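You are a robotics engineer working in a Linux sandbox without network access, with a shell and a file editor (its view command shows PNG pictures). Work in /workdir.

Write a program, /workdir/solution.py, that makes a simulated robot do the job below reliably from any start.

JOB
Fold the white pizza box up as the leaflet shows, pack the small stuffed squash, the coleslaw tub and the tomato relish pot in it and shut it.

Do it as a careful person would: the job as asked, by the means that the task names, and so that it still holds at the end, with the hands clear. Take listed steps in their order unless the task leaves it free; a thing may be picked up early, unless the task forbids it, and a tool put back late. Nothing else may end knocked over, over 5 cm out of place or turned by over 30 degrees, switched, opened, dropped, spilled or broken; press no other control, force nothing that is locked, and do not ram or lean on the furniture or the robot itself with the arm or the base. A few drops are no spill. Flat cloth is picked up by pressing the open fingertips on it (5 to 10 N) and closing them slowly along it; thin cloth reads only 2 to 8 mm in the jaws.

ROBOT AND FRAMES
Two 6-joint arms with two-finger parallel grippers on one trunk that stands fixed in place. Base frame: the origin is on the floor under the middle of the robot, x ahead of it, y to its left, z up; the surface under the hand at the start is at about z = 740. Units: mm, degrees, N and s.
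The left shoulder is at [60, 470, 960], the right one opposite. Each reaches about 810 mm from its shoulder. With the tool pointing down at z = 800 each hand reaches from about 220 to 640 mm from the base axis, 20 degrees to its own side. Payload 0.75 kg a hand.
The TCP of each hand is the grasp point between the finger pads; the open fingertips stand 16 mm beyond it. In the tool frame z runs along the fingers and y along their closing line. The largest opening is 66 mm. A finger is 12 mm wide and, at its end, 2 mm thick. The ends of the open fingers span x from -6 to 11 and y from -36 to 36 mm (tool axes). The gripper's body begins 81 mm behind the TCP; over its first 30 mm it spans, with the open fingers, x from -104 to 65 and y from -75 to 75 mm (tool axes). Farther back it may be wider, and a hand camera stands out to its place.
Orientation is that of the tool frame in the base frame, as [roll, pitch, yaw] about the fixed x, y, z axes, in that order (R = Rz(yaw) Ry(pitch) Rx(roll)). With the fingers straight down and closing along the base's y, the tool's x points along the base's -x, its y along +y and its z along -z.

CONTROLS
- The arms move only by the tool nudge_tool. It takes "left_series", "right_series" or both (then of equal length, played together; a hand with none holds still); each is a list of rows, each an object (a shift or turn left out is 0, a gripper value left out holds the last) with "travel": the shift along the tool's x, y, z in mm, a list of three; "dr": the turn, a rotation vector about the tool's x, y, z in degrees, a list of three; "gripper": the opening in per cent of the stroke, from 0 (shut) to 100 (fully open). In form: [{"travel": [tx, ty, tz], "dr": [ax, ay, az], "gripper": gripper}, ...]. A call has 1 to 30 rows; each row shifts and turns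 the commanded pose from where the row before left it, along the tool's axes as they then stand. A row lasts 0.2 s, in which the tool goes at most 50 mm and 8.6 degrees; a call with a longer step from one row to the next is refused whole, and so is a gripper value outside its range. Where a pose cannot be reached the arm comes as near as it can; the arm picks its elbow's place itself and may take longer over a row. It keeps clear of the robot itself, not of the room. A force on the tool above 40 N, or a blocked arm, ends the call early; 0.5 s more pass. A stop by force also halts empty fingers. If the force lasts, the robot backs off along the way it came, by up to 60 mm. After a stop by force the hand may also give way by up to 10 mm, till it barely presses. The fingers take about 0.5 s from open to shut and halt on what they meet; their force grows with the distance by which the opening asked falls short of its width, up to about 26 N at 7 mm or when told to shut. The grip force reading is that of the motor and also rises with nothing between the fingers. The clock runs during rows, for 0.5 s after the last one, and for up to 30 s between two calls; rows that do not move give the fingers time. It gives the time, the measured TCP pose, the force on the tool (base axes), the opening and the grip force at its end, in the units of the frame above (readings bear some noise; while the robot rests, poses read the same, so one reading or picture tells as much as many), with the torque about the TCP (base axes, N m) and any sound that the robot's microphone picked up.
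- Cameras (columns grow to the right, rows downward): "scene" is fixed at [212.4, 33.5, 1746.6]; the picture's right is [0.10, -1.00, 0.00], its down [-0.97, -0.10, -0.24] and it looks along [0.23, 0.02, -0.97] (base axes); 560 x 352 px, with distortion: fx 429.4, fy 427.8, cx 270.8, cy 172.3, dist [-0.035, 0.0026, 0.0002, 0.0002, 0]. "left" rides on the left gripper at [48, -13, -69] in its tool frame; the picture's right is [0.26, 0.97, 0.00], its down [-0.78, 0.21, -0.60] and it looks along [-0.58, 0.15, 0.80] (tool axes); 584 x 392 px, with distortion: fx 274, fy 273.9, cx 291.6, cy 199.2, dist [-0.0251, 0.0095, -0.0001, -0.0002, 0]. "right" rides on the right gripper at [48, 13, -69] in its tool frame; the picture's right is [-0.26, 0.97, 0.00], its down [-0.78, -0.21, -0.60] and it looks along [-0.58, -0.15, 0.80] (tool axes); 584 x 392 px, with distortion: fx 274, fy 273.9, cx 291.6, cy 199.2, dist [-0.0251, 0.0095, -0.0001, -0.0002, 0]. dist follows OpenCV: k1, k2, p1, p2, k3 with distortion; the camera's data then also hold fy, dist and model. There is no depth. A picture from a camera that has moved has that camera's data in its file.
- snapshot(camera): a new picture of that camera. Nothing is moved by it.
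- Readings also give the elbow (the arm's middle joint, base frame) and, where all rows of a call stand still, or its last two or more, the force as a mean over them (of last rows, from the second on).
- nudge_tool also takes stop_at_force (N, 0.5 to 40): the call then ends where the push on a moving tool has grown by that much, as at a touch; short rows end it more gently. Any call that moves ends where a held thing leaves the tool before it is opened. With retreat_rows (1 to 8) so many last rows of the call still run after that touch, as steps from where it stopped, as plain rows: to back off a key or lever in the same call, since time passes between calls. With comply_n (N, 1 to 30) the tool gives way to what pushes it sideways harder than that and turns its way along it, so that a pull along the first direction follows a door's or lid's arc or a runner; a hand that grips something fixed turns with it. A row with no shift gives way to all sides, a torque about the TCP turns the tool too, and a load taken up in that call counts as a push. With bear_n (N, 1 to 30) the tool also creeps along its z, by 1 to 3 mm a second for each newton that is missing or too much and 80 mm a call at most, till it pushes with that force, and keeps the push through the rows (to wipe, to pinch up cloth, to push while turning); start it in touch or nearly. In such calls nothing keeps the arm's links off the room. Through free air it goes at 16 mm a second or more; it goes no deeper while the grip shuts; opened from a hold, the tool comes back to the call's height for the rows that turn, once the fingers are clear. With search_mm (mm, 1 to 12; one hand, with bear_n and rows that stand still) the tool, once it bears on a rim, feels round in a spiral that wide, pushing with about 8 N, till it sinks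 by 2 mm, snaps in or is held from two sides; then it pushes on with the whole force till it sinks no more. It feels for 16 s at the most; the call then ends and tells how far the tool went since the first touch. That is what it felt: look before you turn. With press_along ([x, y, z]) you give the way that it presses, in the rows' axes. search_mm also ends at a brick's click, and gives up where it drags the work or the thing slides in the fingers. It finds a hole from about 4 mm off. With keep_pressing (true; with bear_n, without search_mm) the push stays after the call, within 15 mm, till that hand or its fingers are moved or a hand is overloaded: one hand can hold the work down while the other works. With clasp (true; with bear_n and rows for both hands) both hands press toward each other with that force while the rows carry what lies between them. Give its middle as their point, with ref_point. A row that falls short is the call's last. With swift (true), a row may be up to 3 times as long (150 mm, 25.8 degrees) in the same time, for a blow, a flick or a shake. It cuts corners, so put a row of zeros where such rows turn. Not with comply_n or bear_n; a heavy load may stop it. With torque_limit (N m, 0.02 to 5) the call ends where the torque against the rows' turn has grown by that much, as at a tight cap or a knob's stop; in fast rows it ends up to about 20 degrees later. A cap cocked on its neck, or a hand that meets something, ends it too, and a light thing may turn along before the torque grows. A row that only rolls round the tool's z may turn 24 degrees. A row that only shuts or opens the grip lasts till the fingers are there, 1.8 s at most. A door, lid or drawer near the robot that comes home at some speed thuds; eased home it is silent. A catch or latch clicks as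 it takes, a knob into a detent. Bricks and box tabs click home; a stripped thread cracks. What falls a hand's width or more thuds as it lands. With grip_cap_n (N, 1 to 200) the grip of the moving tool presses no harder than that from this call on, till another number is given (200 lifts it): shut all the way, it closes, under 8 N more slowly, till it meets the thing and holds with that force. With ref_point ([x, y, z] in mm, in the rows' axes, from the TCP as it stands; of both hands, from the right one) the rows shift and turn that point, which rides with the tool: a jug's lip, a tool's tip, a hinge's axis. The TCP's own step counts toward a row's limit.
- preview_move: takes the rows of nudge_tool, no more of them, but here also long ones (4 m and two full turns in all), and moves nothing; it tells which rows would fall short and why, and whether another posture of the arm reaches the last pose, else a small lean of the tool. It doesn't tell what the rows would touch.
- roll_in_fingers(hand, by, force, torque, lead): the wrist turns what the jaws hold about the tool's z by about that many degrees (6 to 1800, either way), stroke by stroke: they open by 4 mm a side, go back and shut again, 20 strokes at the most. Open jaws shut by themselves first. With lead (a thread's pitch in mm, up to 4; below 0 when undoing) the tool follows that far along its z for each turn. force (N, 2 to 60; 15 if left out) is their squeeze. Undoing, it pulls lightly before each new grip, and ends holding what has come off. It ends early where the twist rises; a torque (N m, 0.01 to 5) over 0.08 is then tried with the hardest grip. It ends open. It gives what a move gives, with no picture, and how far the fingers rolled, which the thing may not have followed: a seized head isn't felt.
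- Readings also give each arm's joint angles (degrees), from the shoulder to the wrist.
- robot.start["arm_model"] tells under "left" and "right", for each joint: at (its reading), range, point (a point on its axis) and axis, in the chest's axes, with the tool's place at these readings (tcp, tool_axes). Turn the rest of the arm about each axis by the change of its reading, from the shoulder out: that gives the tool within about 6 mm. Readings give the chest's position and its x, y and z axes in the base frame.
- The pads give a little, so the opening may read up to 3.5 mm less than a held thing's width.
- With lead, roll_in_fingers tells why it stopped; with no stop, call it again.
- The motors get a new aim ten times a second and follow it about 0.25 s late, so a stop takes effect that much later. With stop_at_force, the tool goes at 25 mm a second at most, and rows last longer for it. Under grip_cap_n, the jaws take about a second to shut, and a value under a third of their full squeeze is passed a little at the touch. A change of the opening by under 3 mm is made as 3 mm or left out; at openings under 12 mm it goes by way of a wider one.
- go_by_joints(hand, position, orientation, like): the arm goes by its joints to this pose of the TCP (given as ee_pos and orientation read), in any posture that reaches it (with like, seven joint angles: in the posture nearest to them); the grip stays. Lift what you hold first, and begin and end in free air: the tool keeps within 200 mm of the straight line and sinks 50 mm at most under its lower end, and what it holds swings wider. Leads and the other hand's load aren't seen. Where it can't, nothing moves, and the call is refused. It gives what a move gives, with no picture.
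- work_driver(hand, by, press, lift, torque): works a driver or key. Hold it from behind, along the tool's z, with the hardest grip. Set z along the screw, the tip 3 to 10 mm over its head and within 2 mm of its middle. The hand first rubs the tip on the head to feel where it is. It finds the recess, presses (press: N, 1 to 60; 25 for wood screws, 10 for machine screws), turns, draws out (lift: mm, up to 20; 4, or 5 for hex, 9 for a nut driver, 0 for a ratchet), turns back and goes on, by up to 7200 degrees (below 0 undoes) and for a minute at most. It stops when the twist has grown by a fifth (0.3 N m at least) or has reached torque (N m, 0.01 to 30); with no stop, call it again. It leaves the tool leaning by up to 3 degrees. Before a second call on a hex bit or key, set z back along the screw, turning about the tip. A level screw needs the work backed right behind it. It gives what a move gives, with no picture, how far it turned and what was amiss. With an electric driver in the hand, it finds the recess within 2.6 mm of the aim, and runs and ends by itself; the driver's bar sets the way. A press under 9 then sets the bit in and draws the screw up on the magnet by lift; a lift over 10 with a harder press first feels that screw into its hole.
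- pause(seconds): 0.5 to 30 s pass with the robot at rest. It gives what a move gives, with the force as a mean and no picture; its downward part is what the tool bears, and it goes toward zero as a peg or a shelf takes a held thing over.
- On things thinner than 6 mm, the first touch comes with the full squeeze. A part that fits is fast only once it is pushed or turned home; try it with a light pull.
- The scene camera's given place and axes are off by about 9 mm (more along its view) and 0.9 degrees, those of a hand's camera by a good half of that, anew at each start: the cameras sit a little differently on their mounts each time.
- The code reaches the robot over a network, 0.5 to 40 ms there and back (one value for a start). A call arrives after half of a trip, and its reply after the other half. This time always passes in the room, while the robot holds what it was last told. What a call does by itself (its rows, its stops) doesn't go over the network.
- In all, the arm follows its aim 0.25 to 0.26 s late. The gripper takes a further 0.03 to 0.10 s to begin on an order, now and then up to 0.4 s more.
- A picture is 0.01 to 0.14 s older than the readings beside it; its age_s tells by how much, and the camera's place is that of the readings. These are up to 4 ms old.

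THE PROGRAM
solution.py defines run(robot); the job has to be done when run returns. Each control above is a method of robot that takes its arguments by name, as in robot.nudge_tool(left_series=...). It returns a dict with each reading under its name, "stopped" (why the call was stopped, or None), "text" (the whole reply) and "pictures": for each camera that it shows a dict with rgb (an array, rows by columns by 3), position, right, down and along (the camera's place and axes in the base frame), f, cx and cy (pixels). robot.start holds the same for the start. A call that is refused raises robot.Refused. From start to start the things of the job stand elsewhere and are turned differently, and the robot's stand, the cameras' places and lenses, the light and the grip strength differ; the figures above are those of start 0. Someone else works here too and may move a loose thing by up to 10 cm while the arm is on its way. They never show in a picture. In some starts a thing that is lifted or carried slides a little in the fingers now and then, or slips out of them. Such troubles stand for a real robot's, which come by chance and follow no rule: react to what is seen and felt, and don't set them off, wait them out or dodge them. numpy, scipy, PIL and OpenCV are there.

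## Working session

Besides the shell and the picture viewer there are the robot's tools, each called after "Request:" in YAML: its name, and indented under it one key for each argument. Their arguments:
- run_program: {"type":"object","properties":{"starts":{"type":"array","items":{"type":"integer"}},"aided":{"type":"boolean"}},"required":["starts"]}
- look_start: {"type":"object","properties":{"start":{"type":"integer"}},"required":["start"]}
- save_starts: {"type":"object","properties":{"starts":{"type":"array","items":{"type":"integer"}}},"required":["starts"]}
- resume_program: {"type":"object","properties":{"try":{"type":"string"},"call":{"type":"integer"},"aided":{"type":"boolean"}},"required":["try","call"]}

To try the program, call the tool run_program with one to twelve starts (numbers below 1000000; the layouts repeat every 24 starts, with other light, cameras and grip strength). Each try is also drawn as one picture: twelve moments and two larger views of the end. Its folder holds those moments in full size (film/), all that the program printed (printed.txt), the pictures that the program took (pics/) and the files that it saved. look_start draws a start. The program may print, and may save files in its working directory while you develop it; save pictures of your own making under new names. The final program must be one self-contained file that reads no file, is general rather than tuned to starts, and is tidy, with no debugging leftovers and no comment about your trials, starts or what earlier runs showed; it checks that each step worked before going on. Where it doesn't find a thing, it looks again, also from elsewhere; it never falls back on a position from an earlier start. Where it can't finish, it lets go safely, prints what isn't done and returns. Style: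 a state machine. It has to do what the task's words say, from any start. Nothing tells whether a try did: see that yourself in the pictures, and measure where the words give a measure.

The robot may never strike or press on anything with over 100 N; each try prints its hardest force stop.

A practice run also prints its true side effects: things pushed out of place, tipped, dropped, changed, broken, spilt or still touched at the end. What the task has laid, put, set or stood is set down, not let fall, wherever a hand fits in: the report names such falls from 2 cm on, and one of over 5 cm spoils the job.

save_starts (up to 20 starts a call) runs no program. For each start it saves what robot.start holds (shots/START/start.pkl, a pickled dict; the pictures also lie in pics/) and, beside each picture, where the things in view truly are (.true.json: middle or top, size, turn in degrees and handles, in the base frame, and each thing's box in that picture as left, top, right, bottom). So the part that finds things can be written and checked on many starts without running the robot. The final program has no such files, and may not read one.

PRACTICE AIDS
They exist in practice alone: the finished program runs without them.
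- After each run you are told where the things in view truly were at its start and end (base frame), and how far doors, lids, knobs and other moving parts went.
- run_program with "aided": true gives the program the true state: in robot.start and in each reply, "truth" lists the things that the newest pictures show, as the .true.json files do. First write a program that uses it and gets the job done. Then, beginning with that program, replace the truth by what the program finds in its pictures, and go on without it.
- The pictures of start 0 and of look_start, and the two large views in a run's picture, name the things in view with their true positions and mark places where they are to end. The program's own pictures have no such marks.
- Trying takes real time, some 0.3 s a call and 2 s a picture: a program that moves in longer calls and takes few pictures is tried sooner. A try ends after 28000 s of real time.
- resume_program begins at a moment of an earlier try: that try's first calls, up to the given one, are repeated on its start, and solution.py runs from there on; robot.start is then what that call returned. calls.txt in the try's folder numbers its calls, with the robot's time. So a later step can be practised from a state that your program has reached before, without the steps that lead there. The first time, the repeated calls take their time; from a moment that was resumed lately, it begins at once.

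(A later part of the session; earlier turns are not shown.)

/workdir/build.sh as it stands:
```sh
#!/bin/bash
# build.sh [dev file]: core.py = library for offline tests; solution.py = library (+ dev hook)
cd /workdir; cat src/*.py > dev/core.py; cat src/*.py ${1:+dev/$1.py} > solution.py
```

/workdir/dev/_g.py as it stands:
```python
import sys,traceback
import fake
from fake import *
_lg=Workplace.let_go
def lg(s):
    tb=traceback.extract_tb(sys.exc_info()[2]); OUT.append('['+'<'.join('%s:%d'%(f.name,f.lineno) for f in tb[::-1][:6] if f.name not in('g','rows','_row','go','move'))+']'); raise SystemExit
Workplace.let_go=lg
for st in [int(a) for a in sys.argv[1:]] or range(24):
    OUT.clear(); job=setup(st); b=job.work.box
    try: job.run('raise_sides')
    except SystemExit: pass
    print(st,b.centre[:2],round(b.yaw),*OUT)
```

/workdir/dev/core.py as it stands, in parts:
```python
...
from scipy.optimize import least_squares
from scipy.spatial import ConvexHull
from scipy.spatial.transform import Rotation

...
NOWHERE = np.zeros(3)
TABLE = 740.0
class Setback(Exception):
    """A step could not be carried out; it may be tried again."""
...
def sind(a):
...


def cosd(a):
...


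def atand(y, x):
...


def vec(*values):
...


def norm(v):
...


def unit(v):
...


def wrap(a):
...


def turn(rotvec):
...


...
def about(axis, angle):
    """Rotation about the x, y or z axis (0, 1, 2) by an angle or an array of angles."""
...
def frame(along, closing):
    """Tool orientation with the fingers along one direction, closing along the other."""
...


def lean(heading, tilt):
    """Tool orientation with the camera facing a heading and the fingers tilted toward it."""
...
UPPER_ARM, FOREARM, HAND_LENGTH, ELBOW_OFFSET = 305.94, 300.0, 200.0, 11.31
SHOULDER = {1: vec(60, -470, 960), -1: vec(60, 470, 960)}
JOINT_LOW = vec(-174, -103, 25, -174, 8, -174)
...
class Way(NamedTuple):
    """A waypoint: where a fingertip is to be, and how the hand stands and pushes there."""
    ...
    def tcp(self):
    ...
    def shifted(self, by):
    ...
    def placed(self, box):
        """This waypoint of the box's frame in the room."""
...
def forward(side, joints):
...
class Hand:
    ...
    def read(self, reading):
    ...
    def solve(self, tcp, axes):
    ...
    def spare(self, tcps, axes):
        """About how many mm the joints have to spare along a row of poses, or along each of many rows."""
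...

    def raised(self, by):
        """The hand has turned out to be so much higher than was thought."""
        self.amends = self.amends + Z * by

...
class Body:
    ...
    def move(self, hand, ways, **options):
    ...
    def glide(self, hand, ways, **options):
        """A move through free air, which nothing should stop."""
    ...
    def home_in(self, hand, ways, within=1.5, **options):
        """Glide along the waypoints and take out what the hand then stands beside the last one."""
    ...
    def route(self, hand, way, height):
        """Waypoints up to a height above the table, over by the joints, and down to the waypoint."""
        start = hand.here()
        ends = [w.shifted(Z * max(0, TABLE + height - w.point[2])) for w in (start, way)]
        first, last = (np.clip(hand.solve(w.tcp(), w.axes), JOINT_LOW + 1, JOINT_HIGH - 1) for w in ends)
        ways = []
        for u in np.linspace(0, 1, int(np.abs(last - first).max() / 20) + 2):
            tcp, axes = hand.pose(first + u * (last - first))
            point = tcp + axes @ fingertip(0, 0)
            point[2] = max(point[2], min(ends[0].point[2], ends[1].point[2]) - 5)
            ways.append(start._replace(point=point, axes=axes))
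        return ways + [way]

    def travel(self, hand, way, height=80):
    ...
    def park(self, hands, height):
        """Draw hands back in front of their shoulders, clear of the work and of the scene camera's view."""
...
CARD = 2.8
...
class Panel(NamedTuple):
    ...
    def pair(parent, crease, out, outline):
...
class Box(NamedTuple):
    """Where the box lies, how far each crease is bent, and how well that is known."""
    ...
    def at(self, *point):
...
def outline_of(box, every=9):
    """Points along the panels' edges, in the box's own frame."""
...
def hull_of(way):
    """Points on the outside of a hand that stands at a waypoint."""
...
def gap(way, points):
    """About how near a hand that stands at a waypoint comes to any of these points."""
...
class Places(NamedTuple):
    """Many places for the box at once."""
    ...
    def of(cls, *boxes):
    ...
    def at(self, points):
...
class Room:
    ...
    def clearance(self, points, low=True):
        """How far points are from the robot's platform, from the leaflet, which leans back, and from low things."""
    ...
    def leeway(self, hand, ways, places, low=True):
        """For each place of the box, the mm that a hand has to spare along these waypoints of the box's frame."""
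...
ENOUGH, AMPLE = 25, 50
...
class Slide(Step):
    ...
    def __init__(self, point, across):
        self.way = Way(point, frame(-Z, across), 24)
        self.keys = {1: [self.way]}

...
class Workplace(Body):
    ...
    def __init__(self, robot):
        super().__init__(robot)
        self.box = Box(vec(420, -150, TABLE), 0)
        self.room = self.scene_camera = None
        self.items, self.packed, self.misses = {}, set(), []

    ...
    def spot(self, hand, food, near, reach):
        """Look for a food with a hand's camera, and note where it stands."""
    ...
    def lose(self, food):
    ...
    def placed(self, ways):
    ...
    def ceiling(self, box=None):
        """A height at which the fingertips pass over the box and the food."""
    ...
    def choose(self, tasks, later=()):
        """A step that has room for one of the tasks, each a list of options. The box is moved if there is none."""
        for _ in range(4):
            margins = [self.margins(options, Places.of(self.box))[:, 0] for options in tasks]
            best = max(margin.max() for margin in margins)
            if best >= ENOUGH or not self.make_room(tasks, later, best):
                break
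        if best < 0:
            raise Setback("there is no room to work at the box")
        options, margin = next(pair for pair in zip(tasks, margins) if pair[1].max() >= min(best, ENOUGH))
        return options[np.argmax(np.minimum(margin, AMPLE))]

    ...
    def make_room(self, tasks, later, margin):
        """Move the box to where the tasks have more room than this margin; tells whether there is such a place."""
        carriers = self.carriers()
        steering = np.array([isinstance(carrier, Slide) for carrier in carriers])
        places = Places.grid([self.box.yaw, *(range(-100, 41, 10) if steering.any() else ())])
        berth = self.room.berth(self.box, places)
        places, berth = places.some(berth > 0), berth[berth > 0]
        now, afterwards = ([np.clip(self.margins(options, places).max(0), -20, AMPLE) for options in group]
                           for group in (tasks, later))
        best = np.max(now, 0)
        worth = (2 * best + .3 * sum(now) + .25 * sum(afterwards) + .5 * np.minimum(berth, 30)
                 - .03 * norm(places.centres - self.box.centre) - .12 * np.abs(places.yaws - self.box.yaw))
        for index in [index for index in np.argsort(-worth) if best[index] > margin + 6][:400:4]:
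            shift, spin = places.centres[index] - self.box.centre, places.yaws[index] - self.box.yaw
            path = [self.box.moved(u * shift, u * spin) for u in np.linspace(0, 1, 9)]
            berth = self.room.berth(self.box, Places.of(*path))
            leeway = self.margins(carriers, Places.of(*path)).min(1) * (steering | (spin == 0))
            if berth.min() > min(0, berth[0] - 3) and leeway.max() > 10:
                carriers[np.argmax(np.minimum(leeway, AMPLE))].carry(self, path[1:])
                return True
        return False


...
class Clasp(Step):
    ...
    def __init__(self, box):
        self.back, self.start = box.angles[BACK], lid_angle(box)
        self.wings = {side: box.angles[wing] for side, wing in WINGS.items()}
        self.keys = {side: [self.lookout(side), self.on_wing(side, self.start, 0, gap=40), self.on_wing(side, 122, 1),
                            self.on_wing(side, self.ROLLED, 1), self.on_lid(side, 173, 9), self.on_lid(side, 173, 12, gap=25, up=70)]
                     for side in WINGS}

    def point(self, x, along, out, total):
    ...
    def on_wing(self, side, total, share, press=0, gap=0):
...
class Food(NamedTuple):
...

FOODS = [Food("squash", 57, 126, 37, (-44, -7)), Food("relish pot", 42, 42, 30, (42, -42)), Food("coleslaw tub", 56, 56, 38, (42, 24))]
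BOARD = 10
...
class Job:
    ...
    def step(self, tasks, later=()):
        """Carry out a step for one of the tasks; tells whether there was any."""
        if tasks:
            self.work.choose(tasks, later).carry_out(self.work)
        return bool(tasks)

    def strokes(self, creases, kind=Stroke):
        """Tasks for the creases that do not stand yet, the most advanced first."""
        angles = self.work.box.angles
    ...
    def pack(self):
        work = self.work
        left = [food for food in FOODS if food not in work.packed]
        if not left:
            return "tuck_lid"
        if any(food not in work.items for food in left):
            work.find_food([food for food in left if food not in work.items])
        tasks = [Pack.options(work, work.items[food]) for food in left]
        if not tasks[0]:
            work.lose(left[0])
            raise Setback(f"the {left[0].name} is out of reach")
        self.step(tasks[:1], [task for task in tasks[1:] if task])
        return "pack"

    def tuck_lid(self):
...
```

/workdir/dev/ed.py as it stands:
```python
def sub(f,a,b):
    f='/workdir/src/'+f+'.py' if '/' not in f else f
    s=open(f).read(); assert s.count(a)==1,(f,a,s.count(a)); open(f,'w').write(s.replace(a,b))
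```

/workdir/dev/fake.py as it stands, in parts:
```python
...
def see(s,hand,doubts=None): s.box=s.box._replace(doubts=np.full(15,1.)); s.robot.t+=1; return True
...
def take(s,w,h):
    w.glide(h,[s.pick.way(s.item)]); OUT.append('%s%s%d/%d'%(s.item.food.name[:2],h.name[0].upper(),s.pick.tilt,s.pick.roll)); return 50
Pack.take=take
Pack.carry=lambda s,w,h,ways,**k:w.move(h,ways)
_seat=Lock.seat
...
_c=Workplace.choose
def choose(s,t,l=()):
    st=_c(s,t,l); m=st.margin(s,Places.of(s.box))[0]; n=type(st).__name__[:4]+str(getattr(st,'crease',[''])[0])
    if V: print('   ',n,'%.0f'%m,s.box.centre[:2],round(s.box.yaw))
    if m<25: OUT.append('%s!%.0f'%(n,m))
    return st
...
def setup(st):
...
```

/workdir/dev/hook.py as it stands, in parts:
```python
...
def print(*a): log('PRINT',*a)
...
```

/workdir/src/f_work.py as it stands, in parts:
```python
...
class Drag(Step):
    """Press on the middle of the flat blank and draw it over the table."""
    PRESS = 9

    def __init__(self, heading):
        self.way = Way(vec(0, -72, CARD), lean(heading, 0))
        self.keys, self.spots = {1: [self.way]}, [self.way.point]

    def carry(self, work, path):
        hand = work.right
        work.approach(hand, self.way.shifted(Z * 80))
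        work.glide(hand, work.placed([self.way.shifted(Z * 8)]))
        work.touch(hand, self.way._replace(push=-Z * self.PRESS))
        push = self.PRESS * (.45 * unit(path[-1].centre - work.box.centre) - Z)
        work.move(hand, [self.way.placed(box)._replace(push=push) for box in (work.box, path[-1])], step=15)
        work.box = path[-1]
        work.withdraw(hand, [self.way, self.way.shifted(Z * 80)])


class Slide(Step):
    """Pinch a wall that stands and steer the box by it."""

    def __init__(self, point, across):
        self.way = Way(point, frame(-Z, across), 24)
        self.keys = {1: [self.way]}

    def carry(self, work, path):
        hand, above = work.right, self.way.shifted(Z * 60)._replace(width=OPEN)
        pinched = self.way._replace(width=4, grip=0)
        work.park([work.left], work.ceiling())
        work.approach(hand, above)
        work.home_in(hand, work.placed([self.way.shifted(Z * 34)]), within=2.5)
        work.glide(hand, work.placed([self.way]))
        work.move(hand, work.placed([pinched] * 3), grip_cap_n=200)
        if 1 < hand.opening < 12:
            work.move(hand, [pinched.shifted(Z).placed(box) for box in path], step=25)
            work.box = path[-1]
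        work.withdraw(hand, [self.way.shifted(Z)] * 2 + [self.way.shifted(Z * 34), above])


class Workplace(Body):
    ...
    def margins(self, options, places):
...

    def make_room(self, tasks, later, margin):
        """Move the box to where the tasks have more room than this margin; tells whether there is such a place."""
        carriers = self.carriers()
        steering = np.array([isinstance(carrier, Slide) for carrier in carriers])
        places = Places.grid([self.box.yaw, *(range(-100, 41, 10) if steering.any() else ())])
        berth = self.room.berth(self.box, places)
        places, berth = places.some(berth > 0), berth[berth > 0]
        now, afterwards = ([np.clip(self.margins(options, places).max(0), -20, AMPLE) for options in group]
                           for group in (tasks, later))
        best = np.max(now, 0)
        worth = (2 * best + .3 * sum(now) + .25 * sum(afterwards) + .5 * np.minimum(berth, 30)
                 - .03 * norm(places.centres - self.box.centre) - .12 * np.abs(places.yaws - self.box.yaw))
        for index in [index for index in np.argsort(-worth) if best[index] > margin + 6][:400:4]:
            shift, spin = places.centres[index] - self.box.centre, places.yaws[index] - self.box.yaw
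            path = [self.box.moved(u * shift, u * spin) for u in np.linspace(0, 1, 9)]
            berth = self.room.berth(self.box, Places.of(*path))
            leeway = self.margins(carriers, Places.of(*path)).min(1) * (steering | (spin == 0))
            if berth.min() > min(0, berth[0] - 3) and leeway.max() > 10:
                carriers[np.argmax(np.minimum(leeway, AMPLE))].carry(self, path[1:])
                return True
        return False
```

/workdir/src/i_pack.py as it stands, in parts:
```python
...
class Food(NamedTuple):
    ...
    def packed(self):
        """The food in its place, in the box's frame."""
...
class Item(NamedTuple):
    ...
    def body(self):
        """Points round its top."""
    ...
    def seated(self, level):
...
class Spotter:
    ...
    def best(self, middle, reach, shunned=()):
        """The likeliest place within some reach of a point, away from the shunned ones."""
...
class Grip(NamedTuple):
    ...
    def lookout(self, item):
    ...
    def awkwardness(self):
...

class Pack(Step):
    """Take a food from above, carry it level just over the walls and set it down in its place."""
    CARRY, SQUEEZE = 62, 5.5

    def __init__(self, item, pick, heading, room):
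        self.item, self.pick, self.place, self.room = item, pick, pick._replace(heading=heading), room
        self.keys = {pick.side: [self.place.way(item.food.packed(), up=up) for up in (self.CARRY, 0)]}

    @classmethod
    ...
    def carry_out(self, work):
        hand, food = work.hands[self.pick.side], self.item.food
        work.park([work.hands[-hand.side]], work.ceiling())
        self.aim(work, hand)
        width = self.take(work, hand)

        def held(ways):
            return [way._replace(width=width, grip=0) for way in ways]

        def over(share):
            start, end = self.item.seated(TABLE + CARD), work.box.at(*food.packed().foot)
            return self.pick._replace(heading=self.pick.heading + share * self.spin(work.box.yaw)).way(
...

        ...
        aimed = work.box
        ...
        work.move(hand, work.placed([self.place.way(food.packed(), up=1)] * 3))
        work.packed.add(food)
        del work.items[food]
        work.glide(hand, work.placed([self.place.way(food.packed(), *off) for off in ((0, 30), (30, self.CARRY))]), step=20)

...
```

View /workdir/v/m.png

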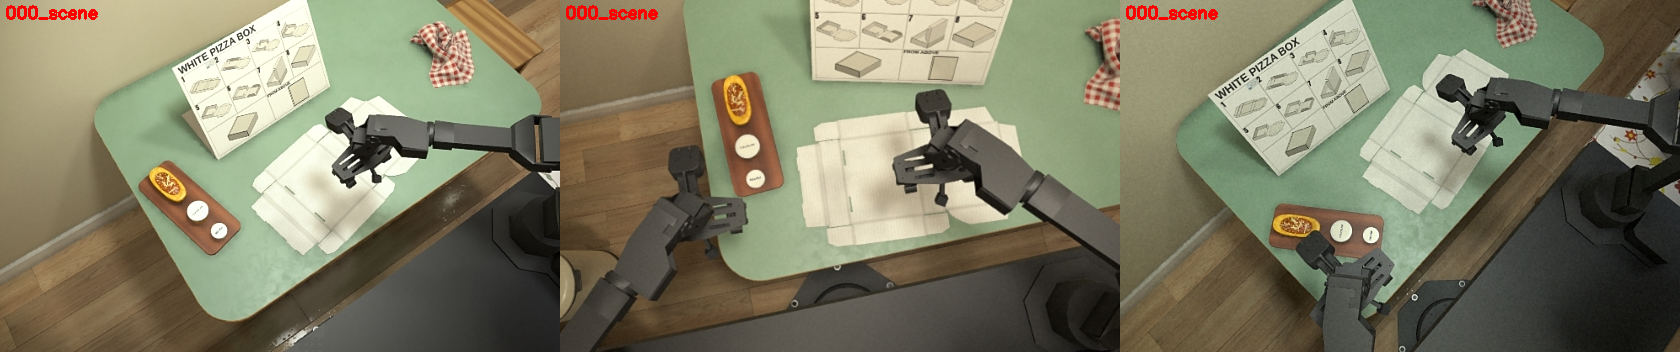

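```bash
cd /workdir/dev; cat > _f.py <<'E'
from ed import sub
sub('b_arm','''    def raised(self, by):''','''    def within_reach(self, way):
        """The waypoint, drawn toward the shoulder as far as the arm's length demands."""
        wrist = forward(self.side, self.solve(way.tcp(), way.axes))[0] - way.tcp() + way.tcp() - HAND_LENGTH * way.axes[:, 2]
        return way

    def raised(self, by):''') if 0 else None
sub('b_arm','''    def raised(self, by):''','''    def within_reach(self, way):
        """The waypoint, drawn toward the shoulder as far as the arm's length demands."""
        wrist = way.tcp() - HAND_LENGTH * way.axes[:, 2] - SHOULDER[self.side] - self.shift - self.amends
        for _ in range(12):
            if self.solve(way.tcp(), way.axes)[2] > JOINT_LOW[2] + 2:
                break
            way = way.shifted(-10 * unit(wrist * [1, 1, 0]))
        return way

    def raised(self, by):''')
sub('b_arm','''        wrist = way.tcp() - HAND_LENGTH * way.axes[:, 2] - SHOULDER[self.side] - self.shift - self.amends
        for _ in range(12):
            if self.solve(way.tcp(), way.axes)[2] > JOINT_LOW[2] + 2:
                break
            way = way.shifted(-10 * unit(wrist * [1, 1, 0]))
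        return way
''','''        inward = unit((SHOULDER[self.side] - way.point) * [1, 1, 0])
        nearer = (way.shifted(inward * by) for by in range(0, 150, 6))
        return next((near for near in nearer if self.solve(near.tcp(), near.axes)[2] > JOINT_LOW[2] + 2), way)
''')
sub('b_arm','''        ends = [w.shifted(Z * max(0, TABLE + height - w.point[2])) for w in (start, way)]''',
'''        ends = [hand.within_reach(w.shifted(Z * max(0, TABLE + height - w.point[2]))) for w in (start, way)]''')
sub('b_arm','''            ways.append(start._replace(point=point, axes=axes))''','''            ways.append(hand.within_reach(start._replace(point=point, axes=axes)))''')
sub('f_work','''        self.way = Way(point, frame(-Z, across), 24)
        self.keys = {1: [self.way]}''','''        self.way = Way(point, frame(-Z, across), 24)
        self.keys = {1: [self.way, self.way.shifted(Z * 60)]}''')
sub('f_work','''        if best < 0:
            raise Setback("there is no room to work at the box")
        options''','''        if best < 0:
            return None
        options''')
sub('f_work','''if best[index] > margin + 6]''','''if best[index] > max(margin, 0) + 6]''')
sub('f_work','''        self.items, self.packed, self.misses = {}, set(), []''','''        self.items, self.packed, self.misses = {}, {}, []  # foods on the table, where packed ones stood, false sightings''')
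sub('i_pack','''        work.packed.add(food)
        del work.items[food]
''','''        work.packed[food] = work.items.pop(food).foot
''')
sub('j_main','''        if tasks:
            self.work.choose(tasks, later).carry_out(self.work)
        return bool(tasks)''','''        if tasks:
            step = self.work.choose(tasks, later)
            if not step:
                raise Setback("there is no room to work at the box")
            step.carry_out(self.work)
        return bool(tasks)''')
sub('j_main','''        tasks = [Pack.options(work, work.items[food]) for food in left]
        if not tasks[0]:
            work.lose(left[0])
            raise Setback(f"the {left[0].name} is out of reach")
        self.step(tasks[:1], [task for task in tasks[1:] if task])
        return "pack"
''','''        tasks = [task for task in (Pack.options(work, work.items[food]) for food in left) if task]
        step = tasks and work.choose(tasks) or Fetch.option(work, work.items[left[0]])
        if not step:
            work.lose(left[0])
            raise Setback(f"the {left[0].name} is out of reach")
        step.carry_out(work)
        return "pack"
''')
s=open('../src/i_pack.py').read()
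i=s.index('class Pack(Step):')
s=s[:i]+'''class Pick(Step):
    """Take a food from above."""
    CARRY, SQUEEZE = 62, 5.5

    def __init__(self, item, pick):
        self.item, self.pick = item, pick

    @classmethod
    def grips(cls, work, item):
        """For each hand and lean, the best way to take a food where it stands, and the room it leaves."""
        others = np.vstack([work.box.centre + outline_of(work.box, 2) @ work.box.axes.T,
                            *(other.body() for other in work.items.values() if other.food != item.food)])
        rolls = (0, 9, -9, 18, -18) if item.food.oblong else (0,)
        for (side, hand), tilt, roll in itertools.product(work.hands.items(), (0, 14, 21, 27, 38), rolls):
            bearing = atand(*(item.foot - SHOULDER[side])[1::-1])
            headings = item.heading + vec(0, 180) if item.food.oblong else bearing + vec(0, 20, -20, 45, -45, 75, -75)
            rooms = []
            for grip in (Grip(side, heading, tilt, roll) for heading in headings):
                ways = [grip.lookout(item), grip.way(item), grip.way(item, up=cls.CARRY)]
                room = min(work.room.leeway(hand, ways, Places(NOWHERE[None], vec(0)), low=False)[0], AMPLE - grip.awkwardness())
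                if room > 5 and gap(ways[1], others) > 5:
                    rooms.append((grip, room))
            if rooms:
                yield max(rooms, key=lambda pair: pair[1])

    def aim(self, work, hand):
        """Look at the food from just above, and correct the grip."""
        food = self.item.food
        work.park([work.hands[-hand.side]], work.ceiling())
        work.travel(hand, self.pick.lookout(self.item), self.CARRY + 30 if hand is work.left else work.ceiling())
        seen = work.spot(hand, food, self.item.foot, 120)
        if not seen:
            work.lose(food)
            work.misses.append(self.item.foot)
            raise Setback(f"the {food.name} is not where it was")
        spin = (seen.heading - self.item.heading + 90) % 180 - 90 if food.oblong else 0
        if norm((seen.foot - self.item.foot)[:2]) > 20 or abs(spin) > 10:
            raise Setback(f"the {food.name} is not quite where it was")
        self.item, self.pick = seen, self.pick._replace(heading=self.pick.heading + spin)

    def take(self, work, hand):
        """Close on the food gently."""
        food, grasp = self.item.food, self.pick.way(self.item)
        work.home_in(hand, [self.pick.way(self.item, 36)])
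        work.glide(hand, [grasp], step=12)
        work.move(hand, [grasp._replace(grip=0)] * 9, grip_cap_n=self.SQUEEZE + 1.5 * (not food.oblong))
        if abs(hand.opening - food.width + 2) > 6:
            raise Setback(f"the {food.name} is not between the fingers")

    def carry(self, work, hand, ways, **options):
        width = hand.opening
        if not work.move(hand, [way._replace(width=width, grip=0) for way in ways], free=True, **options) or hand.opening < width - 6:
            work.lose(self.item.food)
            raise Setback(f"the {self.item.food.name} did not stay in the fingers")

    def set_down(self, work, hand, way):
        """Lower the food to where the hand stands at this waypoint, and let go of it."""
        self.carry(work, hand, [way.shifted(Z * up) for up in (7, 1)], step=5)
        work.move(hand, [way.shifted(Z)] * 3)


class Fetch(Pick):
    """Move a food that no hand can pack from where it stands to where the packed ones stood."""

    @classmethod
    def option(cls, work, item):
        grips = list(cls.grips(work, item)) if work.packed else []
        return grips and cls(item, max(grips, key=lambda pair: pair[1] - .5 * abs(pair[0].roll))[0])

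    def carry_out(self, work):
        hand = work.hands[self.pick.side]
        self.aim(work, hand)
        self.take(work, hand)
        shift = (np.mean(list(work.packed.values()), 0) - self.item.foot) * [1, 1, 0]
        if self.item.food.oblong:
            along = about(2, self.item.heading) @ X
            shift = along * np.clip(shift @ along, -135, 135)
        moved = self.item._replace(foot=self.item.foot + shift)
        self.carry(work, hand, [self.pick.way(item, up=16) for item in (self.item, moved)], step=15)
        self.set_down(work, hand, self.pick.way(moved))
        work.items[moved.food] = moved
        work.glide(hand, [self.pick.way(moved, *off) for off in ((0, 30), (30, self.CARRY))], step=20)


class Pack(Pick):
    """Carry a food level just over the walls and set it down in its place."""

    def __init__(self, item, pick, heading, room):
        super().__init__(item, pick)
        self.place, self.room = pick._replace(heading=heading), room
        self.keys = {pick.side: [self.place.way(item.food.packed(), up=up) for up in (self.CARRY, 0)]}

    @classmethod
    def options(cls, work, item):
        obstacles = np.vstack([outline_of(work.box, 1), *(food.packed().body() for food in work.packed)])
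        options = []
        for pick, room in cls.grips(work, item):
            for heading in (90, -90) if item.food.oblong else range(-170, 181, 20):
                place = pick._replace(heading=heading)
                if min(gap(place.way(item.food.packed(), *off), obstacles) for off in ((0, 0), (0, 30), (30, cls.CARRY))) > 6:
                    options.append(cls(item, pick, heading, room))
        return options

    def spin(self, yaw):
        return wrap(self.place.heading + yaw - self.pick.heading)

    def margin(self, work, places):
        start, end = self.pick.way(self.item, up=self.CARRY), self.keys[self.pick.side][0]
        shares = vec(0, .33, .67, 1)
        tcps = start.tcp() + shares[:, None] * (places.at([end.tcp()]) - start.tcp())
        axes = about(2, shares * self.spin(places.yaws)[:, None]) @ start.axes
        return np.minimum(np.minimum(super().margin(work, places), work.hands[self.pick.side].spare(tcps, axes)), self.room)

    def over(self, box, share):
        """A waypoint on the way from where the food stood to its place."""
        start, end = self.item.seated(TABLE + CARD), box.at(*self.item.food.packed().foot)
        return self.pick._replace(heading=self.pick.heading + share * self.spin(box.yaw)).way(
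            start._replace(foot=start.foot + share * (end - start.foot)), up=self.CARRY)

    def carry_out(self, work):
        hand, food, aimed = work.hands[self.pick.side], self.item.food, work.box
        self.aim(work, hand)
        self.take(work, hand)
        self.carry(work, hand, [self.over(aimed, share) for share in np.linspace(0, .6, 4)], step=20)
        if work.see(hand) and norm(work.box.centre - aimed.centre) > 22 and self.margin(work, Places.of(work.box))[0] < 0:
            self.carry(work, hand, [self.over(aimed, .3), self.over(aimed, 0), self.pick.way(self.item, up=14)], step=15)
            self.set_down(work, hand, self.pick.way(self.item))
            raise Setback("the box was not where it had been")
        there = self.place.way(food.packed()).placed(work.box)
        self.carry(work, hand, [self.over(work.box, .8), self.over(work.box, 1), there.shifted(Z * 14)], step=15)
        self.set_down(work, hand, there)
        work.packed[food] = work.items.pop(food).foot
        work.glide(hand, work.placed([self.place.way(food.packed(), *off) for off in ((0, 30), (30, self.CARRY))]), step=20)
'''
open('../src/i_pack.py','w').write(s)
sub('/workdir/dev/fake.py','Pack.take=take\nPack.carry','Pick.take=take\nPick.carry')
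sub('/workdir/dev/fake.py',"OUT.append('%s%s%d/%d'%(s.item.food.name[:2]","OUT.append('%s%s%d/%d'%(s.item.food.name[:2]+'F'*isinstance(s,Fetch)")
sub('/workdir/dev/fake.py',"st=_c(s,t,l); m=","st=_c(s,t,l)\n    if not st: return st\n    m=")
E
python3 _f.py; cd ..; ./build.sh; cd dev; cat > _h.py <<'E'
from fake import *
L=((30, 130, 170, -10, 0), (-30, 100, 170, -10, 0), (90, 100, 150, 0, 0),(40, 0, 95, 0, -35), (-50, 0, 95, 0, 35), (-90, 60, 150, 0, 0),(0, 160, 130, 15, 0), (30, 170, 140, 20, -20), (-30, 170, 140, 20, 20),
(0,230,190,0,0),(-25,220,160,5,25),(15,220,160,5,-25),(-50,200,150,10,-20),(-15,130,100,25,-25),(0,130,100,25,25))
for st,c in ((2,(348,-130,0)),(22,(300,-170,10)),(18,(396,-150,-10)),(12,(396,-90,0)),(13,(420,-50,20)),(9,(336,-130,0))):
    job=setup(st); w=job.work; w.box=Box(vec(*c[:2],740),c[2]); hand=w.left
    target = w.box.at(0, -30, 0); bearing= atand(*(target - SHOULDER[hand.side])[1::-1]); o=[]
    for swing, back, height, tilt, roll in L:
        heading = bearing + swing * hand.side
        ahead = vec(cosd(heading), sind(heading), 0)
        way = Way(target - back * ahead + Z * max(height, 85), turn(ahead * roll * hand.side) @ lean(heading, tilt))
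        o.append('%4.0f/%3.0f/%3.0f'%(hand.spare(way.tcp()[None], way.axes[None]),w.room.clearance(hull_of(way)).min(),way.point[0]))
    print(st,*o)
E
python3 _h.py
```

```text
2  -23/209/360  -23/209/267  -23/189/439  -30/ 89/348  -29/173/348  -23/149/293   81/ 89/281   56/165/364   56/ 82/209   93/269/252   88/133/181  101/133/311  -23/112/155   43/ 51/265   72/ 98/294
22  -23/189/328  -23/209/228  -23/125/399  -31/ 56/305  -30/117/305  -23/149/249   81/ 89/250   61/135/334   61/ 82/175   82/269/226   92/133/149  104/133/286  -23/112/117   30/ 38/230   56/ 64/261
18  -23/209/398  -23/209/307  -23/209/480  -32/110/391  -31/105/391  -23/155/337   76/120/318   65/165/400   65/101/248   72/269/286   96/133/217   95/147/345  -23/112/196   53/ 81/304   80/ 79/332
12  -23/209/397  -23/209/310  -23/197/483  -30/114/396   15/146/396  -23/160/344   87/120/317   53/165/397   53/101/249   99/269/282   86/133/217   99/143/340  -23/112/199   75/ 83/305   70/ 86/332
13  -23/147/421  -23/190/340  -23/ 78/513   14/141/430   37/ 72/430  -23/180/381   83/145/341   49/165/418   49/126/277  102/269/302   83/133/242   96/162/359  -23/112/231   94/102/332   67/120/357
9  -23/209/350  -23/209/255  -23/202/428  -30/ 85/336   -5/118/336  -23/149/281   81/ 89/272   55/155/355   55/ 82/199   96/269/244   87/133/171  100/133/303  -23/112/144   43/ 51/255   71/ 79/284
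```

```bash
cd /workdir/dev; cat > _f.py <<'E'
from ed import sub
sub('f_work','''        for swing, back, height, tilt, roll in ((30, 130, 170, -10, 0), (-30, 100, 170, -10, 0), (90, 100, 150, 0, 0),
                                                (40, 0, 95, 0, -35), (-50, 0, 95, 0, 35), (-90, 60, 150, 0, 0),
                                                (0, 160, 130, 15, 0), (30, 170, 140, 20, -20), (-30, 170, 140, 20, 20)):
''','''        for swing, back, height, tilt, roll in VIEWPOINTS:
''')
sub('f_work','''ENOUGH, AMPLE = 25, 50
''','''ENOUGH, AMPLE = 25, 50  # mm to spare
# Places for a look at the box: heading from the arm's own, distance, height, tilt and roll.
VIEWPOINTS = ((30, 130, 170, -10, 0), (-30, 100, 170, -10, 0), (90, 100, 150, 0, 0), (40, 0, 95, 0, -35), (-50, 0, 95, 0, 35),
              (-90, 60, 150, 0, 0), (0, 160, 130, 15, 0), (30, 170, 140, 20, -20), (0, 130, 100, 25, 25),
              (-30, 170, 140, 20, 20), (-15, 130, 100, 25, -25), (0, 210, 180, 0, 0), (15, 220, 160, 5, -25))
''')
E
python3 _f.py; cd ..; ./build.sh; cd dev; time (python3 _g.py 0 1 2 3 4 5 6 7 8 9 10 11 > /tmp/a.txt & python3 _g.py 12 13 14 15 16 17 18 19 20 21 22 23 > /tmp/b.txt; wait); cat /tmp/a.txt /tmp/b.txt | sed 's/SIDES.*FLAPS//'
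```

```text
0 [437. -16.] -5  >420,-50,0 LID PACK sqL21/0 coL21/0 >372,50,20 reL0/0 LID >384,-110,-50 LID HANDS
1 [ 479. -153.] 11 SIDES >384,-110,11 >384,-150,11 >444,-210,-40 EARS ROLL "here is no room to work at the box" [step:2114<crease_roll:2138<run:2103]
2 [384. -87.] -4  >372,-290,40 LID >348,-130,0 PACK sqL27/0 >348,10,0 reL14/0 coL0/0 LID >384,-110,-50 LID HANDS
3 [396. -74.] -11  >528,-70,-20 LID >408,-90,-10 PACK sqL27/0 >384,30,0 reL14/0 coL0/0 LID >384,-110,-50 LID HANDS
4 [427. -85.] -17  >468,-50,-20 LID >396,-90,0 PACK sqL27/0 >360,10,0 reL14/0 coL0/0 LID >360,-110,-50 LID HANDS
5 [ 357. -168.] 2  >360,-330,40 LID >348,-130,0 PACK sqL27/0 coR27/0 >324,-30,-100 reL0/0 LID >360,-170,-60 LID HANDS
6 [ 410. -210.] 3  >360,-330,40 LID >348,-130,0 PACK sqL27/0 reR14/0 coR27/0 LID >372,-130,-50 LID HANDS
7 [320. -24.] -1  >444,-30,-20 >468,10,-10 LID >384,-50,-10 PACK sqL14/0 coL21/0 >348,30,0 Pack!19 reL0/0 LID >348,-110,-50 LID HANDS
8 [ 327. -151.] 30  >444,-330,20 >432,-350,20 LID >384,-110,20 PACK sqL27/0 coL21/0 >324,-30,-100 reL0/0 LID >336,-170,-60 LID HANDS
9 [ 440. -197.] -14  >324,-450,20 LID >336,-130,0 PACK sqL27/0 reR14/0 coR21/0 LID >360,-170,-60 LID HANDS
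10 [ 411. -145.] -5  >372,-370,30 LID >408,-90,-10 PACK sqL27/0 reR27/0 >312,-30,0 coL0/0 LID >336,-150,-60 LID HANDS
11 [ 427. -154.] -4  >528,-90,-40 LID >396,-90,-10 PACK >384,-30,-10 reL27/0 coL14/0 sqFL38/-9 sqL14/0 LID >384,-110,-50 LID HANDS
12 [ 422. -164.] 0  >420,-370,20 LID >396,-90,0 PACK sqL27/0 >396,-30,0 reL27/0 coL14/0 LID >420,-130,-60 LID HANDS
13 [411. -48.] 23  >432,50,0 LID >420,-50,20 PACK sqL21/0 coL21/0 >348,50,0 reL0/0 LID "here is no room to work at the box" [step:2114<tuck_lid:2181<run:2103]
14 [ 392. -203.] -11  >336,-450,20 LID >336,-130,0 PACK sqL27/0 >312,-70,0 reL21/0 coL14/0 LID >372,-130,-50 LID HANDS
15 [427. -47.] 20  LID >432,-90,10 PACK sqL27/0 >384,30,10 reL14/0 coL0/0 LID >432,-110,-60 LID HANDS
16 [346. -91.] 7  >336,-10,10 >336,-10,20 LID >372,-50,-10 PACK sqL14/0 coL21/0 >300,10,10 reL0/0 LID >336,-110,-50 LID HANDS
17 [366.  -7.] 13  >396,-110,10 LID PACK sqL27/0 >324,-10,10 reL14/0 coL0/0 LID >384,-150,-60 LID HANDS
18 [ 511. -321.] 9  >420,-390,20 LID >396,-150,-10 PACK reR14/0 coR27/0 sqFL21/-18 sqR27/0 LID >396,-150,-50 " the left arm does not reach there" [both:1776<<genexpr>:1791<carry_out:1791]
19 [ 415. -232.] -6  >372,-430,20 LID >348,-130,0 PACK sqL27/0 reR21/0 coR27/0 LID >372,-170,-60 LID HANDS
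20 [437. -44.] -11  >552,-70,-20 LID >408,-90,-10 PACK sqL27/0 >384,30,0 reL14/0 coL0/0 LID >432,-130,-60 LID HANDS
21 [404. -35.] 6  >456,10,-10 LID >432,-70,10 PACK sqL27/0 coL21/0 reFL21/0 >348,50,0 reL0/0 LID "here is no room to work at the box" [step:2114<tuck_lid:2181<run:2103]
22 [ 311. -292.] -2 SIDES Stro2!19 >396,-250,-2 Stro1!13 Stro1!17 Stro1!21 EARS >312,-410,-2 >300,-410,10 "here is no room to work at the box" [step:2114<turn_ears:2135<run:2103]
23 [ 456. -147.] 8  >468,-70,-30 LID >432,-70,10 PACK sqL27/0 coL21/0 reFL0/0 reFL0/0 reFL0/0 reFL0/0 reFL0/0 reFL0/0 reFL0/0 reFL0/0 reFL0/0 reFL0/0 reFL0/0 reFL0/0 reFL0/0 reFL0/0 reFL0/0 reFL0/0 "he job got no further than 'pack'."
real	1m32.717s
user	2m53.748s
sys	0m3.950s
```

```bash
cd /workdir/dev; cat > _f.py <<'E'
from ed import sub
sub('a_geom','''from scipy.spatial import ConvexHull
''','''from scipy.sparse import csgraph, csr_matrix
from scipy.spatial import ConvexHull, cKDTree
''')
sub('e_room','''    @classmethod
    def grid(cls, yaws):
        x, y, yaw = np.array(list(itertools.product(range(300, 561, 12), range(-450, 51, 20), yaws))).T
        return cls(np.column_stack([x, y, np.full(len(x), TABLE)]), yaw)

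    def some(self, which):
        return Places(self.centres[which], self.yaws[which])
''','''    @classmethod
    def around(cls, box, turned):
        """The box's own place, and a grid of others on the table."""
        yaws = [yaw for yaw in box.yaw + 10 * np.arange(-14, 15) if abs(yaw - box.yaw) < 1 or turned and -105 < yaw < 45]
        x, y, yaw = np.array([(*box.centre[:2], box.yaw), *itertools.product(range(300, 561, 13), range(-450, 51, 20), yaws)]).T
        return cls(np.column_stack([x, y, np.full(len(x), TABLE)]), yaw)

    def some(self, which):
        return Places(self.centres[which], self.yaws[which])

    def neighbours(self):
        """The pairs of places that lie next to each other, and how far apart they are."""
        spots = np.column_stack([self.centres[:, :2], self.yaws])
        a, b = cKDTree(spots / (13, 20, 10)).query_pairs(1.8, output_type="ndarray").T
        return a, b, norm((spots[a] - spots[b]) * (1, 1, 3))
''')
s=open('../src/f_work.py').read()
i=s.index('    def make_room(self')
s=s[:i]+'''    def make_room(self, tasks, later, margin):
        """Move the box toward where the tasks have more room than this margin; tells whether there is such a place."""
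        carriers = self.carriers()
        places = Places.around(self.box, any(carrier.STEERS for carrier in carriers))
        berth = self.room.berth(self.box, places)
        passable = berth > min(0, berth[0] - 3)
        places, berth = places.some(passable), berth[passable]
        count = len(berth)
        effort, previous = self.roads(carriers, places)
        now, afterwards = ([np.clip(self.margins(options, places).max(0), -20, AMPLE) for options in group]
                           for group in (tasks, later))
        best = np.max(now, 0)
        worth = 2 * best + .3 * sum(now) + .25 * sum(afterwards) + .5 * np.minimum(berth, 30) - .035 * effort[:count]
        worth[(best < max(margin, 0) + 6) | (berth < 0)] = -np.inf
        if not np.isfinite(worth.max()):
            return False
        nodes = [worth.argmax()]
        while previous[nodes[0]] > 0:
            nodes.insert(0, previous[nodes[0]])
        leg = places.some(np.array(list(itertools.takewhile(lambda node: node >= count, nodes))) % count)
        for values in (*leg, *leg):
            values[1:-1] = (values[:-2] + values[1:-1] + values[2:]) / 3
        carriers[nodes[0] // count - 1].carry(self, [self.box._replace(centre=centre, yaw=yaw) for centre, yaw in zip(*leg)])
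        return True

    def roads(self, carriers, places):
        """The least effort to get the box to each place, and the way there. Each carrier adds a layer of nodes."""
        count, (a, b, apart) = len(places.yaws), places.neighbours()
        links = []
        for layer, (carrier, margin) in enumerate(zip(carriers, self.margins(carriers, places)), 1):
            strain, held = 1 + np.clip(30 - margin, 0, 25) / 10, np.flatnonzero(margin > 8)
            road = (margin[a] > 8) & (margin[b] > 8) & (carrier.STEERS | (np.abs(places.yaws[a] - places.yaws[b]) < 1))
            links += [(held, held + layer * count, (130 if carrier.STEERS else 190) + 30 * strain[held]),
                      (a[road] + layer * count, b[road] + layer * count, 1 + (apart * (strain[a] + strain[b]) / 2)[road])]
        first, second, effort = map(np.concatenate, zip(*links))
        graph = csr_matrix((effort, (first, second)), shape=(count * (len(carriers) + 1),) * 2)
        return csgraph.dijkstra(graph, directed=False, indices=0, return_predecessors=True)
'''
open('../src/f_work.py','w').write(s)
sub('f_work','''    PRESS = 9

''','''    PRESS, STEERS = 9, False

''')
sub('f_work','''        push = self.PRESS * (.45 * unit(path[-1].centre - work.box.centre) - Z)
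        work.move(hand, [self.way.placed(box)._replace(push=push) for box in (work.box, path[-1])], step=15)
''','''        onward = unit(np.gradient([box.centre for box in path], axis=0) + 1e-6)
        work.move(hand, [self.way.placed(box)._replace(push=self.PRESS * (.45 * pull - Z)) for box, pull in zip(path, onward)], step=25)
''')
sub('f_work','''    """Pinch a wall that stands and steer the box by it."""
''','''    """Pinch a wall that stands and steer the box by it."""
    STEERS = True
''')
sub('i_pack','''FOODS = [Food("squash", 57, 126, 37, (-44, -7)), Food("relish pot", 42, 42, 30, (42, -42)), Food("coleslaw tub", 56, 56, 38, (42, 24))]''',
'''FOODS = [Food("relish pot", 42, 42, 30, (42, -42)), Food("coleslaw tub", 56, 56, 38, (42, 24)), Food("squash", 57, 126, 37, (-44, -7))]''')
sub('j_main','''        tasks = [task for task in (Pack.options(work, work.items[food]) for food in left) if task]
        step = tasks and work.choose(tasks) or Fetch.option(work, work.items[left[0]])
        if not step:
''','''        tasks = [task for task in (Pack.options(work, work.items[food]) for food in left) if task]
        steps = (work.choose([task], tasks[index + 1:]) for index, task in enumerate(tasks))
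        step = next(filter(None, steps), None) or Fetch.option(work, work.items[left[0]])
        if not step:
''')
sub('i_pack','''        grips = list(cls.grips(work, item)) if work.packed else []
''','''        astray = work.packed and norm((np.mean(list(work.packed.values()), 0) - item.foot)[:2]) > 40
        grips = list(cls.grips(work, item)) if astray else []
''')
sub('h_lid','''self.on_wing(side, self.start, 0, gap=40), self.on_wing(side, 122, 1),
''','''self.on_wing(side, self.start, 0, gap=45),
                            self.on_wing(side, self.start, .7), self.on_wing(side, 105, .7), self.on_wing(side, 122, 1),
''')
E
python3 _f.py; cd ..; ./build.sh; cd dev; sed -i "s/print(st,b.centre\[:2\],round(b.yaw),\*OUT)/print(st,*OUT,'calls %d cpu %.0f'%(job.work.robot.calls,time.process_time()-t0))/; s/OUT.clear(); job/OUT.clear(); t0=time.process_time(); job/" _g.py; cat > all.sh <<'E'
cd /workdir; ./build.sh; cd dev; export OMP_NUM_THREADS=1 OPENBLAS_NUM_THREADS=1
python3 _g.py 0 1 2 3 4 5 6 7 8 9 10 11 > /tmp/a.txt 2>&1 & python3 _g.py 12 13 14 15 16 17 18 19 20 21 22 23 > /tmp/b.txt 2>&1; wait; cat /tmp/a.txt /tmp/b.txt | sed 's/FRONT FRONT/FRONT/'
E
time bash all.sh
```

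```text
0 SIDES >391,-170,-5 >417,-170,-25 EARS >365,-190,15 ROLL FRONT EARS FLAPS >469,-90,-15 LID PACK >391,30,5 reL14/0 coL0/0 sqL0/0 LID >391,-130,-55 LID HANDS calls 396 cpu 10
1 SIDES >391,-130,11 >443,-210,-39 EARS ROLL >443,-170,31 FRONT EARS FLAPS >547,-70,-19 LID >404,-90,-9 PACK >404,-90,-39 >378,30,-89 reL0/0 coL14/0 sqFL38/-18 sqL14/0 LID >430,-130,-59 LID HANDS calls 414 cpu 11
2 SIDES >456,-310,-34 EARS >391,-290,-14 ROLL FRONT EARS FLAPS >534,-270,-74 LID >404,-90,-4 PACK >378,30,6 reL14/0 coL0/0 sqL0/0 LID >417,-130,-64 LID HANDS calls 395 cpu 11
3 SIDES >443,-230,-31 EARS ROLL >391,-250,-1 FRONT EARS FLAPS >547,-210,-51 LID >404,-90,-11 PACK >378,30,9 reL14/0 coL0/0 sqL0/0 LID >378,-110,-51 LID HANDS calls 396 cpu 15
4 SIDES >391,-70,-17 EARS >391,-210,23 >430,-110,3 ROLL >391,-210,23 FRONT EARS FLAPS LID >391,-90,3 PACK reR38/0 coL21/0 sqL27/0 LID >378,-130,-57 LID HANDS calls 396 cpu 5
5 SIDES >482,-410,-48 EARS ROLL >417,-330,2 FRONT EARS FLAPS >378,-350,32 LID >352,-130,2 PACK >313,-30,-98 reL0/0 coL14/0 sqL0/0 LID >378,-150,-68 LID HANDS calls 396 cpu 11
6 SIDES EARS >560,-450,43 ROLL FRONT EARS "here is no room to work at the box" [step:2142<square_ears:2179<run:2131] calls 211 cpu 2
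7 SIDES >417,-170,-21 EARS >339,-190,9 ROLL FRONT EARS FLAPS >443,-30,-21 >469,10,-11 LID >404,-70,-11 PACK >352,10,-11 reL14/0 coL0/0 sqL0/0 LID >352,-150,-61 LID HANDS calls 402 cpu 11
8 SIDES Stro2!25 Stro2!25 Stro2!25 >495,-390,40 >352,-170,30 EARS >391,-130,10 >339,-190,30 >495,-390,40 ROLL FRONT EARS >443,-330,20 FLAPS >404,-30,-20 LID >365,-70,0 PACK >326,-30,-100 reL0/0 coL14/0 sqL0/9 LID >365,-170,-70 LID HANDS calls 421 cpu 8
9 SIDES >378,-210,-4 EARS >430,-210,-24 ROLL >404,-270,-4 FRONT EARS FLAPS >326,-450,26 LID >365,-130,6 PACK reR14/0 coR21/0 sqL27/0 LID >365,-170,-64 LID HANDS calls 396 cpu 6
10 SIDES >365,-150,-15 EARS >417,-130,-5 >430,-130,-25 ROLL >391,-230,5 FRONT EARS FLAPS >391,-370,25 LID >378,-70,-5 PACK reR27/0 coL21/0 sqL21/0 LID >339,-130,-55 LID HANDS calls 401 cpu 5
11 SIDES >417,-130,-14 EARS >365,-190,16 >430,-130,-14 ROLL >378,-190,16 FRONT EARS FLAPS Stro12!9 Stro12!9 >430,-30,-24 LID >391,-70,-4 PACK reL38/0 coL21/0 sqFL38/-9 sqL21/0 LID >391,-150,-64 LID HANDS calls 409 cpu 6
12 SIDES >456,-250,-30 EARS >430,-290,0 ROLL FRONT EARS FLAPS >430,-370,20 LID >430,-90,10 PACK reR38/0 >404,-30,0 coL14/0 sqL21/0 LID >430,-130,-60 LID HANDS calls 396 cpu 9
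13 SIDES >469,-210,23 >469,-210,23 >417,-190,13 EARS >456,-70,13 ROLL >417,-150,33 FRONT EARS FLAPS >456,50,-7 LID >443,-70,13 PACK >378,30,13 reL14/0 coL0/0 sqL0/0 LID >365,-70,-47 LID HANDS calls 411 cpu 8
14 SIDES >417,-190,-21 EARS >352,-210,9 ROLL FRONT EARS FLAPS >339,-450,19 LID >339,-130,-1 PACK >326,-50,-11 reL21/0 coL14/0 sqL14/-9 LID >365,-150,-61 LID HANDS calls 396 cpu 9
15 SIDES >469,-190,20 >469,-190,20 >469,-190,20 >521,-310,-70 EARS ROLL >495,-210,30 FRONT EARS FLAPS >430,-90,10 LID PACK >378,30,10 reL14/0 coL0/0 sqL0/0 LID >430,-130,-60 LID HANDS calls 405 cpu 11
16 SIDES >352,-150,7 >443,-90,-23 EARS >339,-270,17 >313,-190,17 ROLL FRONT EARS FLAPS >378,-10,-13 >391,10,7 LID >391,-50,-13 PACK >300,10,7 reL0/0 coL0/0 sqL0/18 LID >339,-110,-53 LID HANDS calls 414 cpu 8
17 SIDES >404,-130,13 >365,-190,13 EARS >404,-30,13 ROLL >391,-150,33 FRONT EARS FLAPS >443,50,-17 LID >391,-110,3 PACK >326,-10,3 reL14/0 coL0/0 sqL0/-9 LID >378,-150,-67 LID HANDS calls 406 cpu 8
18 SIDES >469,-270,-41 EARS ROLL >443,-330,-11 FRONT EARS FLAPS >417,-410,19 LID >391,-150,-11 PACK reR14/0 coR27/0 sqFL21/-18 sqR27/0 LID >391,-170,-61 LID HANDS calls 398 cpu 7
19 SIDES >404,-190,-26 EARS >430,-210,-26 ROLL >404,-250,4 FRONT EARS FLAPS >365,-430,24 LID >352,-130,-6 PACK reR21/0 coR27/0 sqL27/0 LID >365,-170,-66 LID HANDS calls 395 cpu 6
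20 SIDES >417,-210,-11 >469,-270,-41 EARS ROLL >443,-370,-21 FRONT EARS FLAPS >560,-450,-91 LID >430,-70,9 PACK >417,10,9 reL21/0 coL14/0 sqL14/0 LID >430,-130,-61 LID HANDS calls 402 cpu 13
21 SIDES >404,-50,6 Stro1!13 Stro1!7 >404,-50,6 Stro1!13 >443,-230,6 >378,-190,26 EARS >443,-30,6 ROLL >404,-230,26 FRONT EARS FLAPS >430,-30,-24 LID >443,-70,6 PACK >391,10,6 reL21/0 coL14/0 sqL0/0 LID >391,-150,-64 LID HANDS calls 417 cpu 9
22 SIDES Stro2!19 >391,-250,-2 Stro1!8 Stro1!12 Stro1!16 Stro1!20 EARS >365,-310,-12 >300,-410,8 "here is no room to work at the box" [step:2142<turn_ears:2163<run:2131] calls 121 cpu 2
23 SIDES >404,-190,8 >469,-210,-42 EARS >417,-270,28 ROLL FRONT EARS FLAPS >560,-30,-22 LID >430,-70,8 PACK >417,10,8 reL21/0 coL14/0 sqL14/0 LID >430,-130,-62 LID HANDS calls 402 cpu 11
real	1m43.103s
user	3m18.560s
sys	0m3.585s
```

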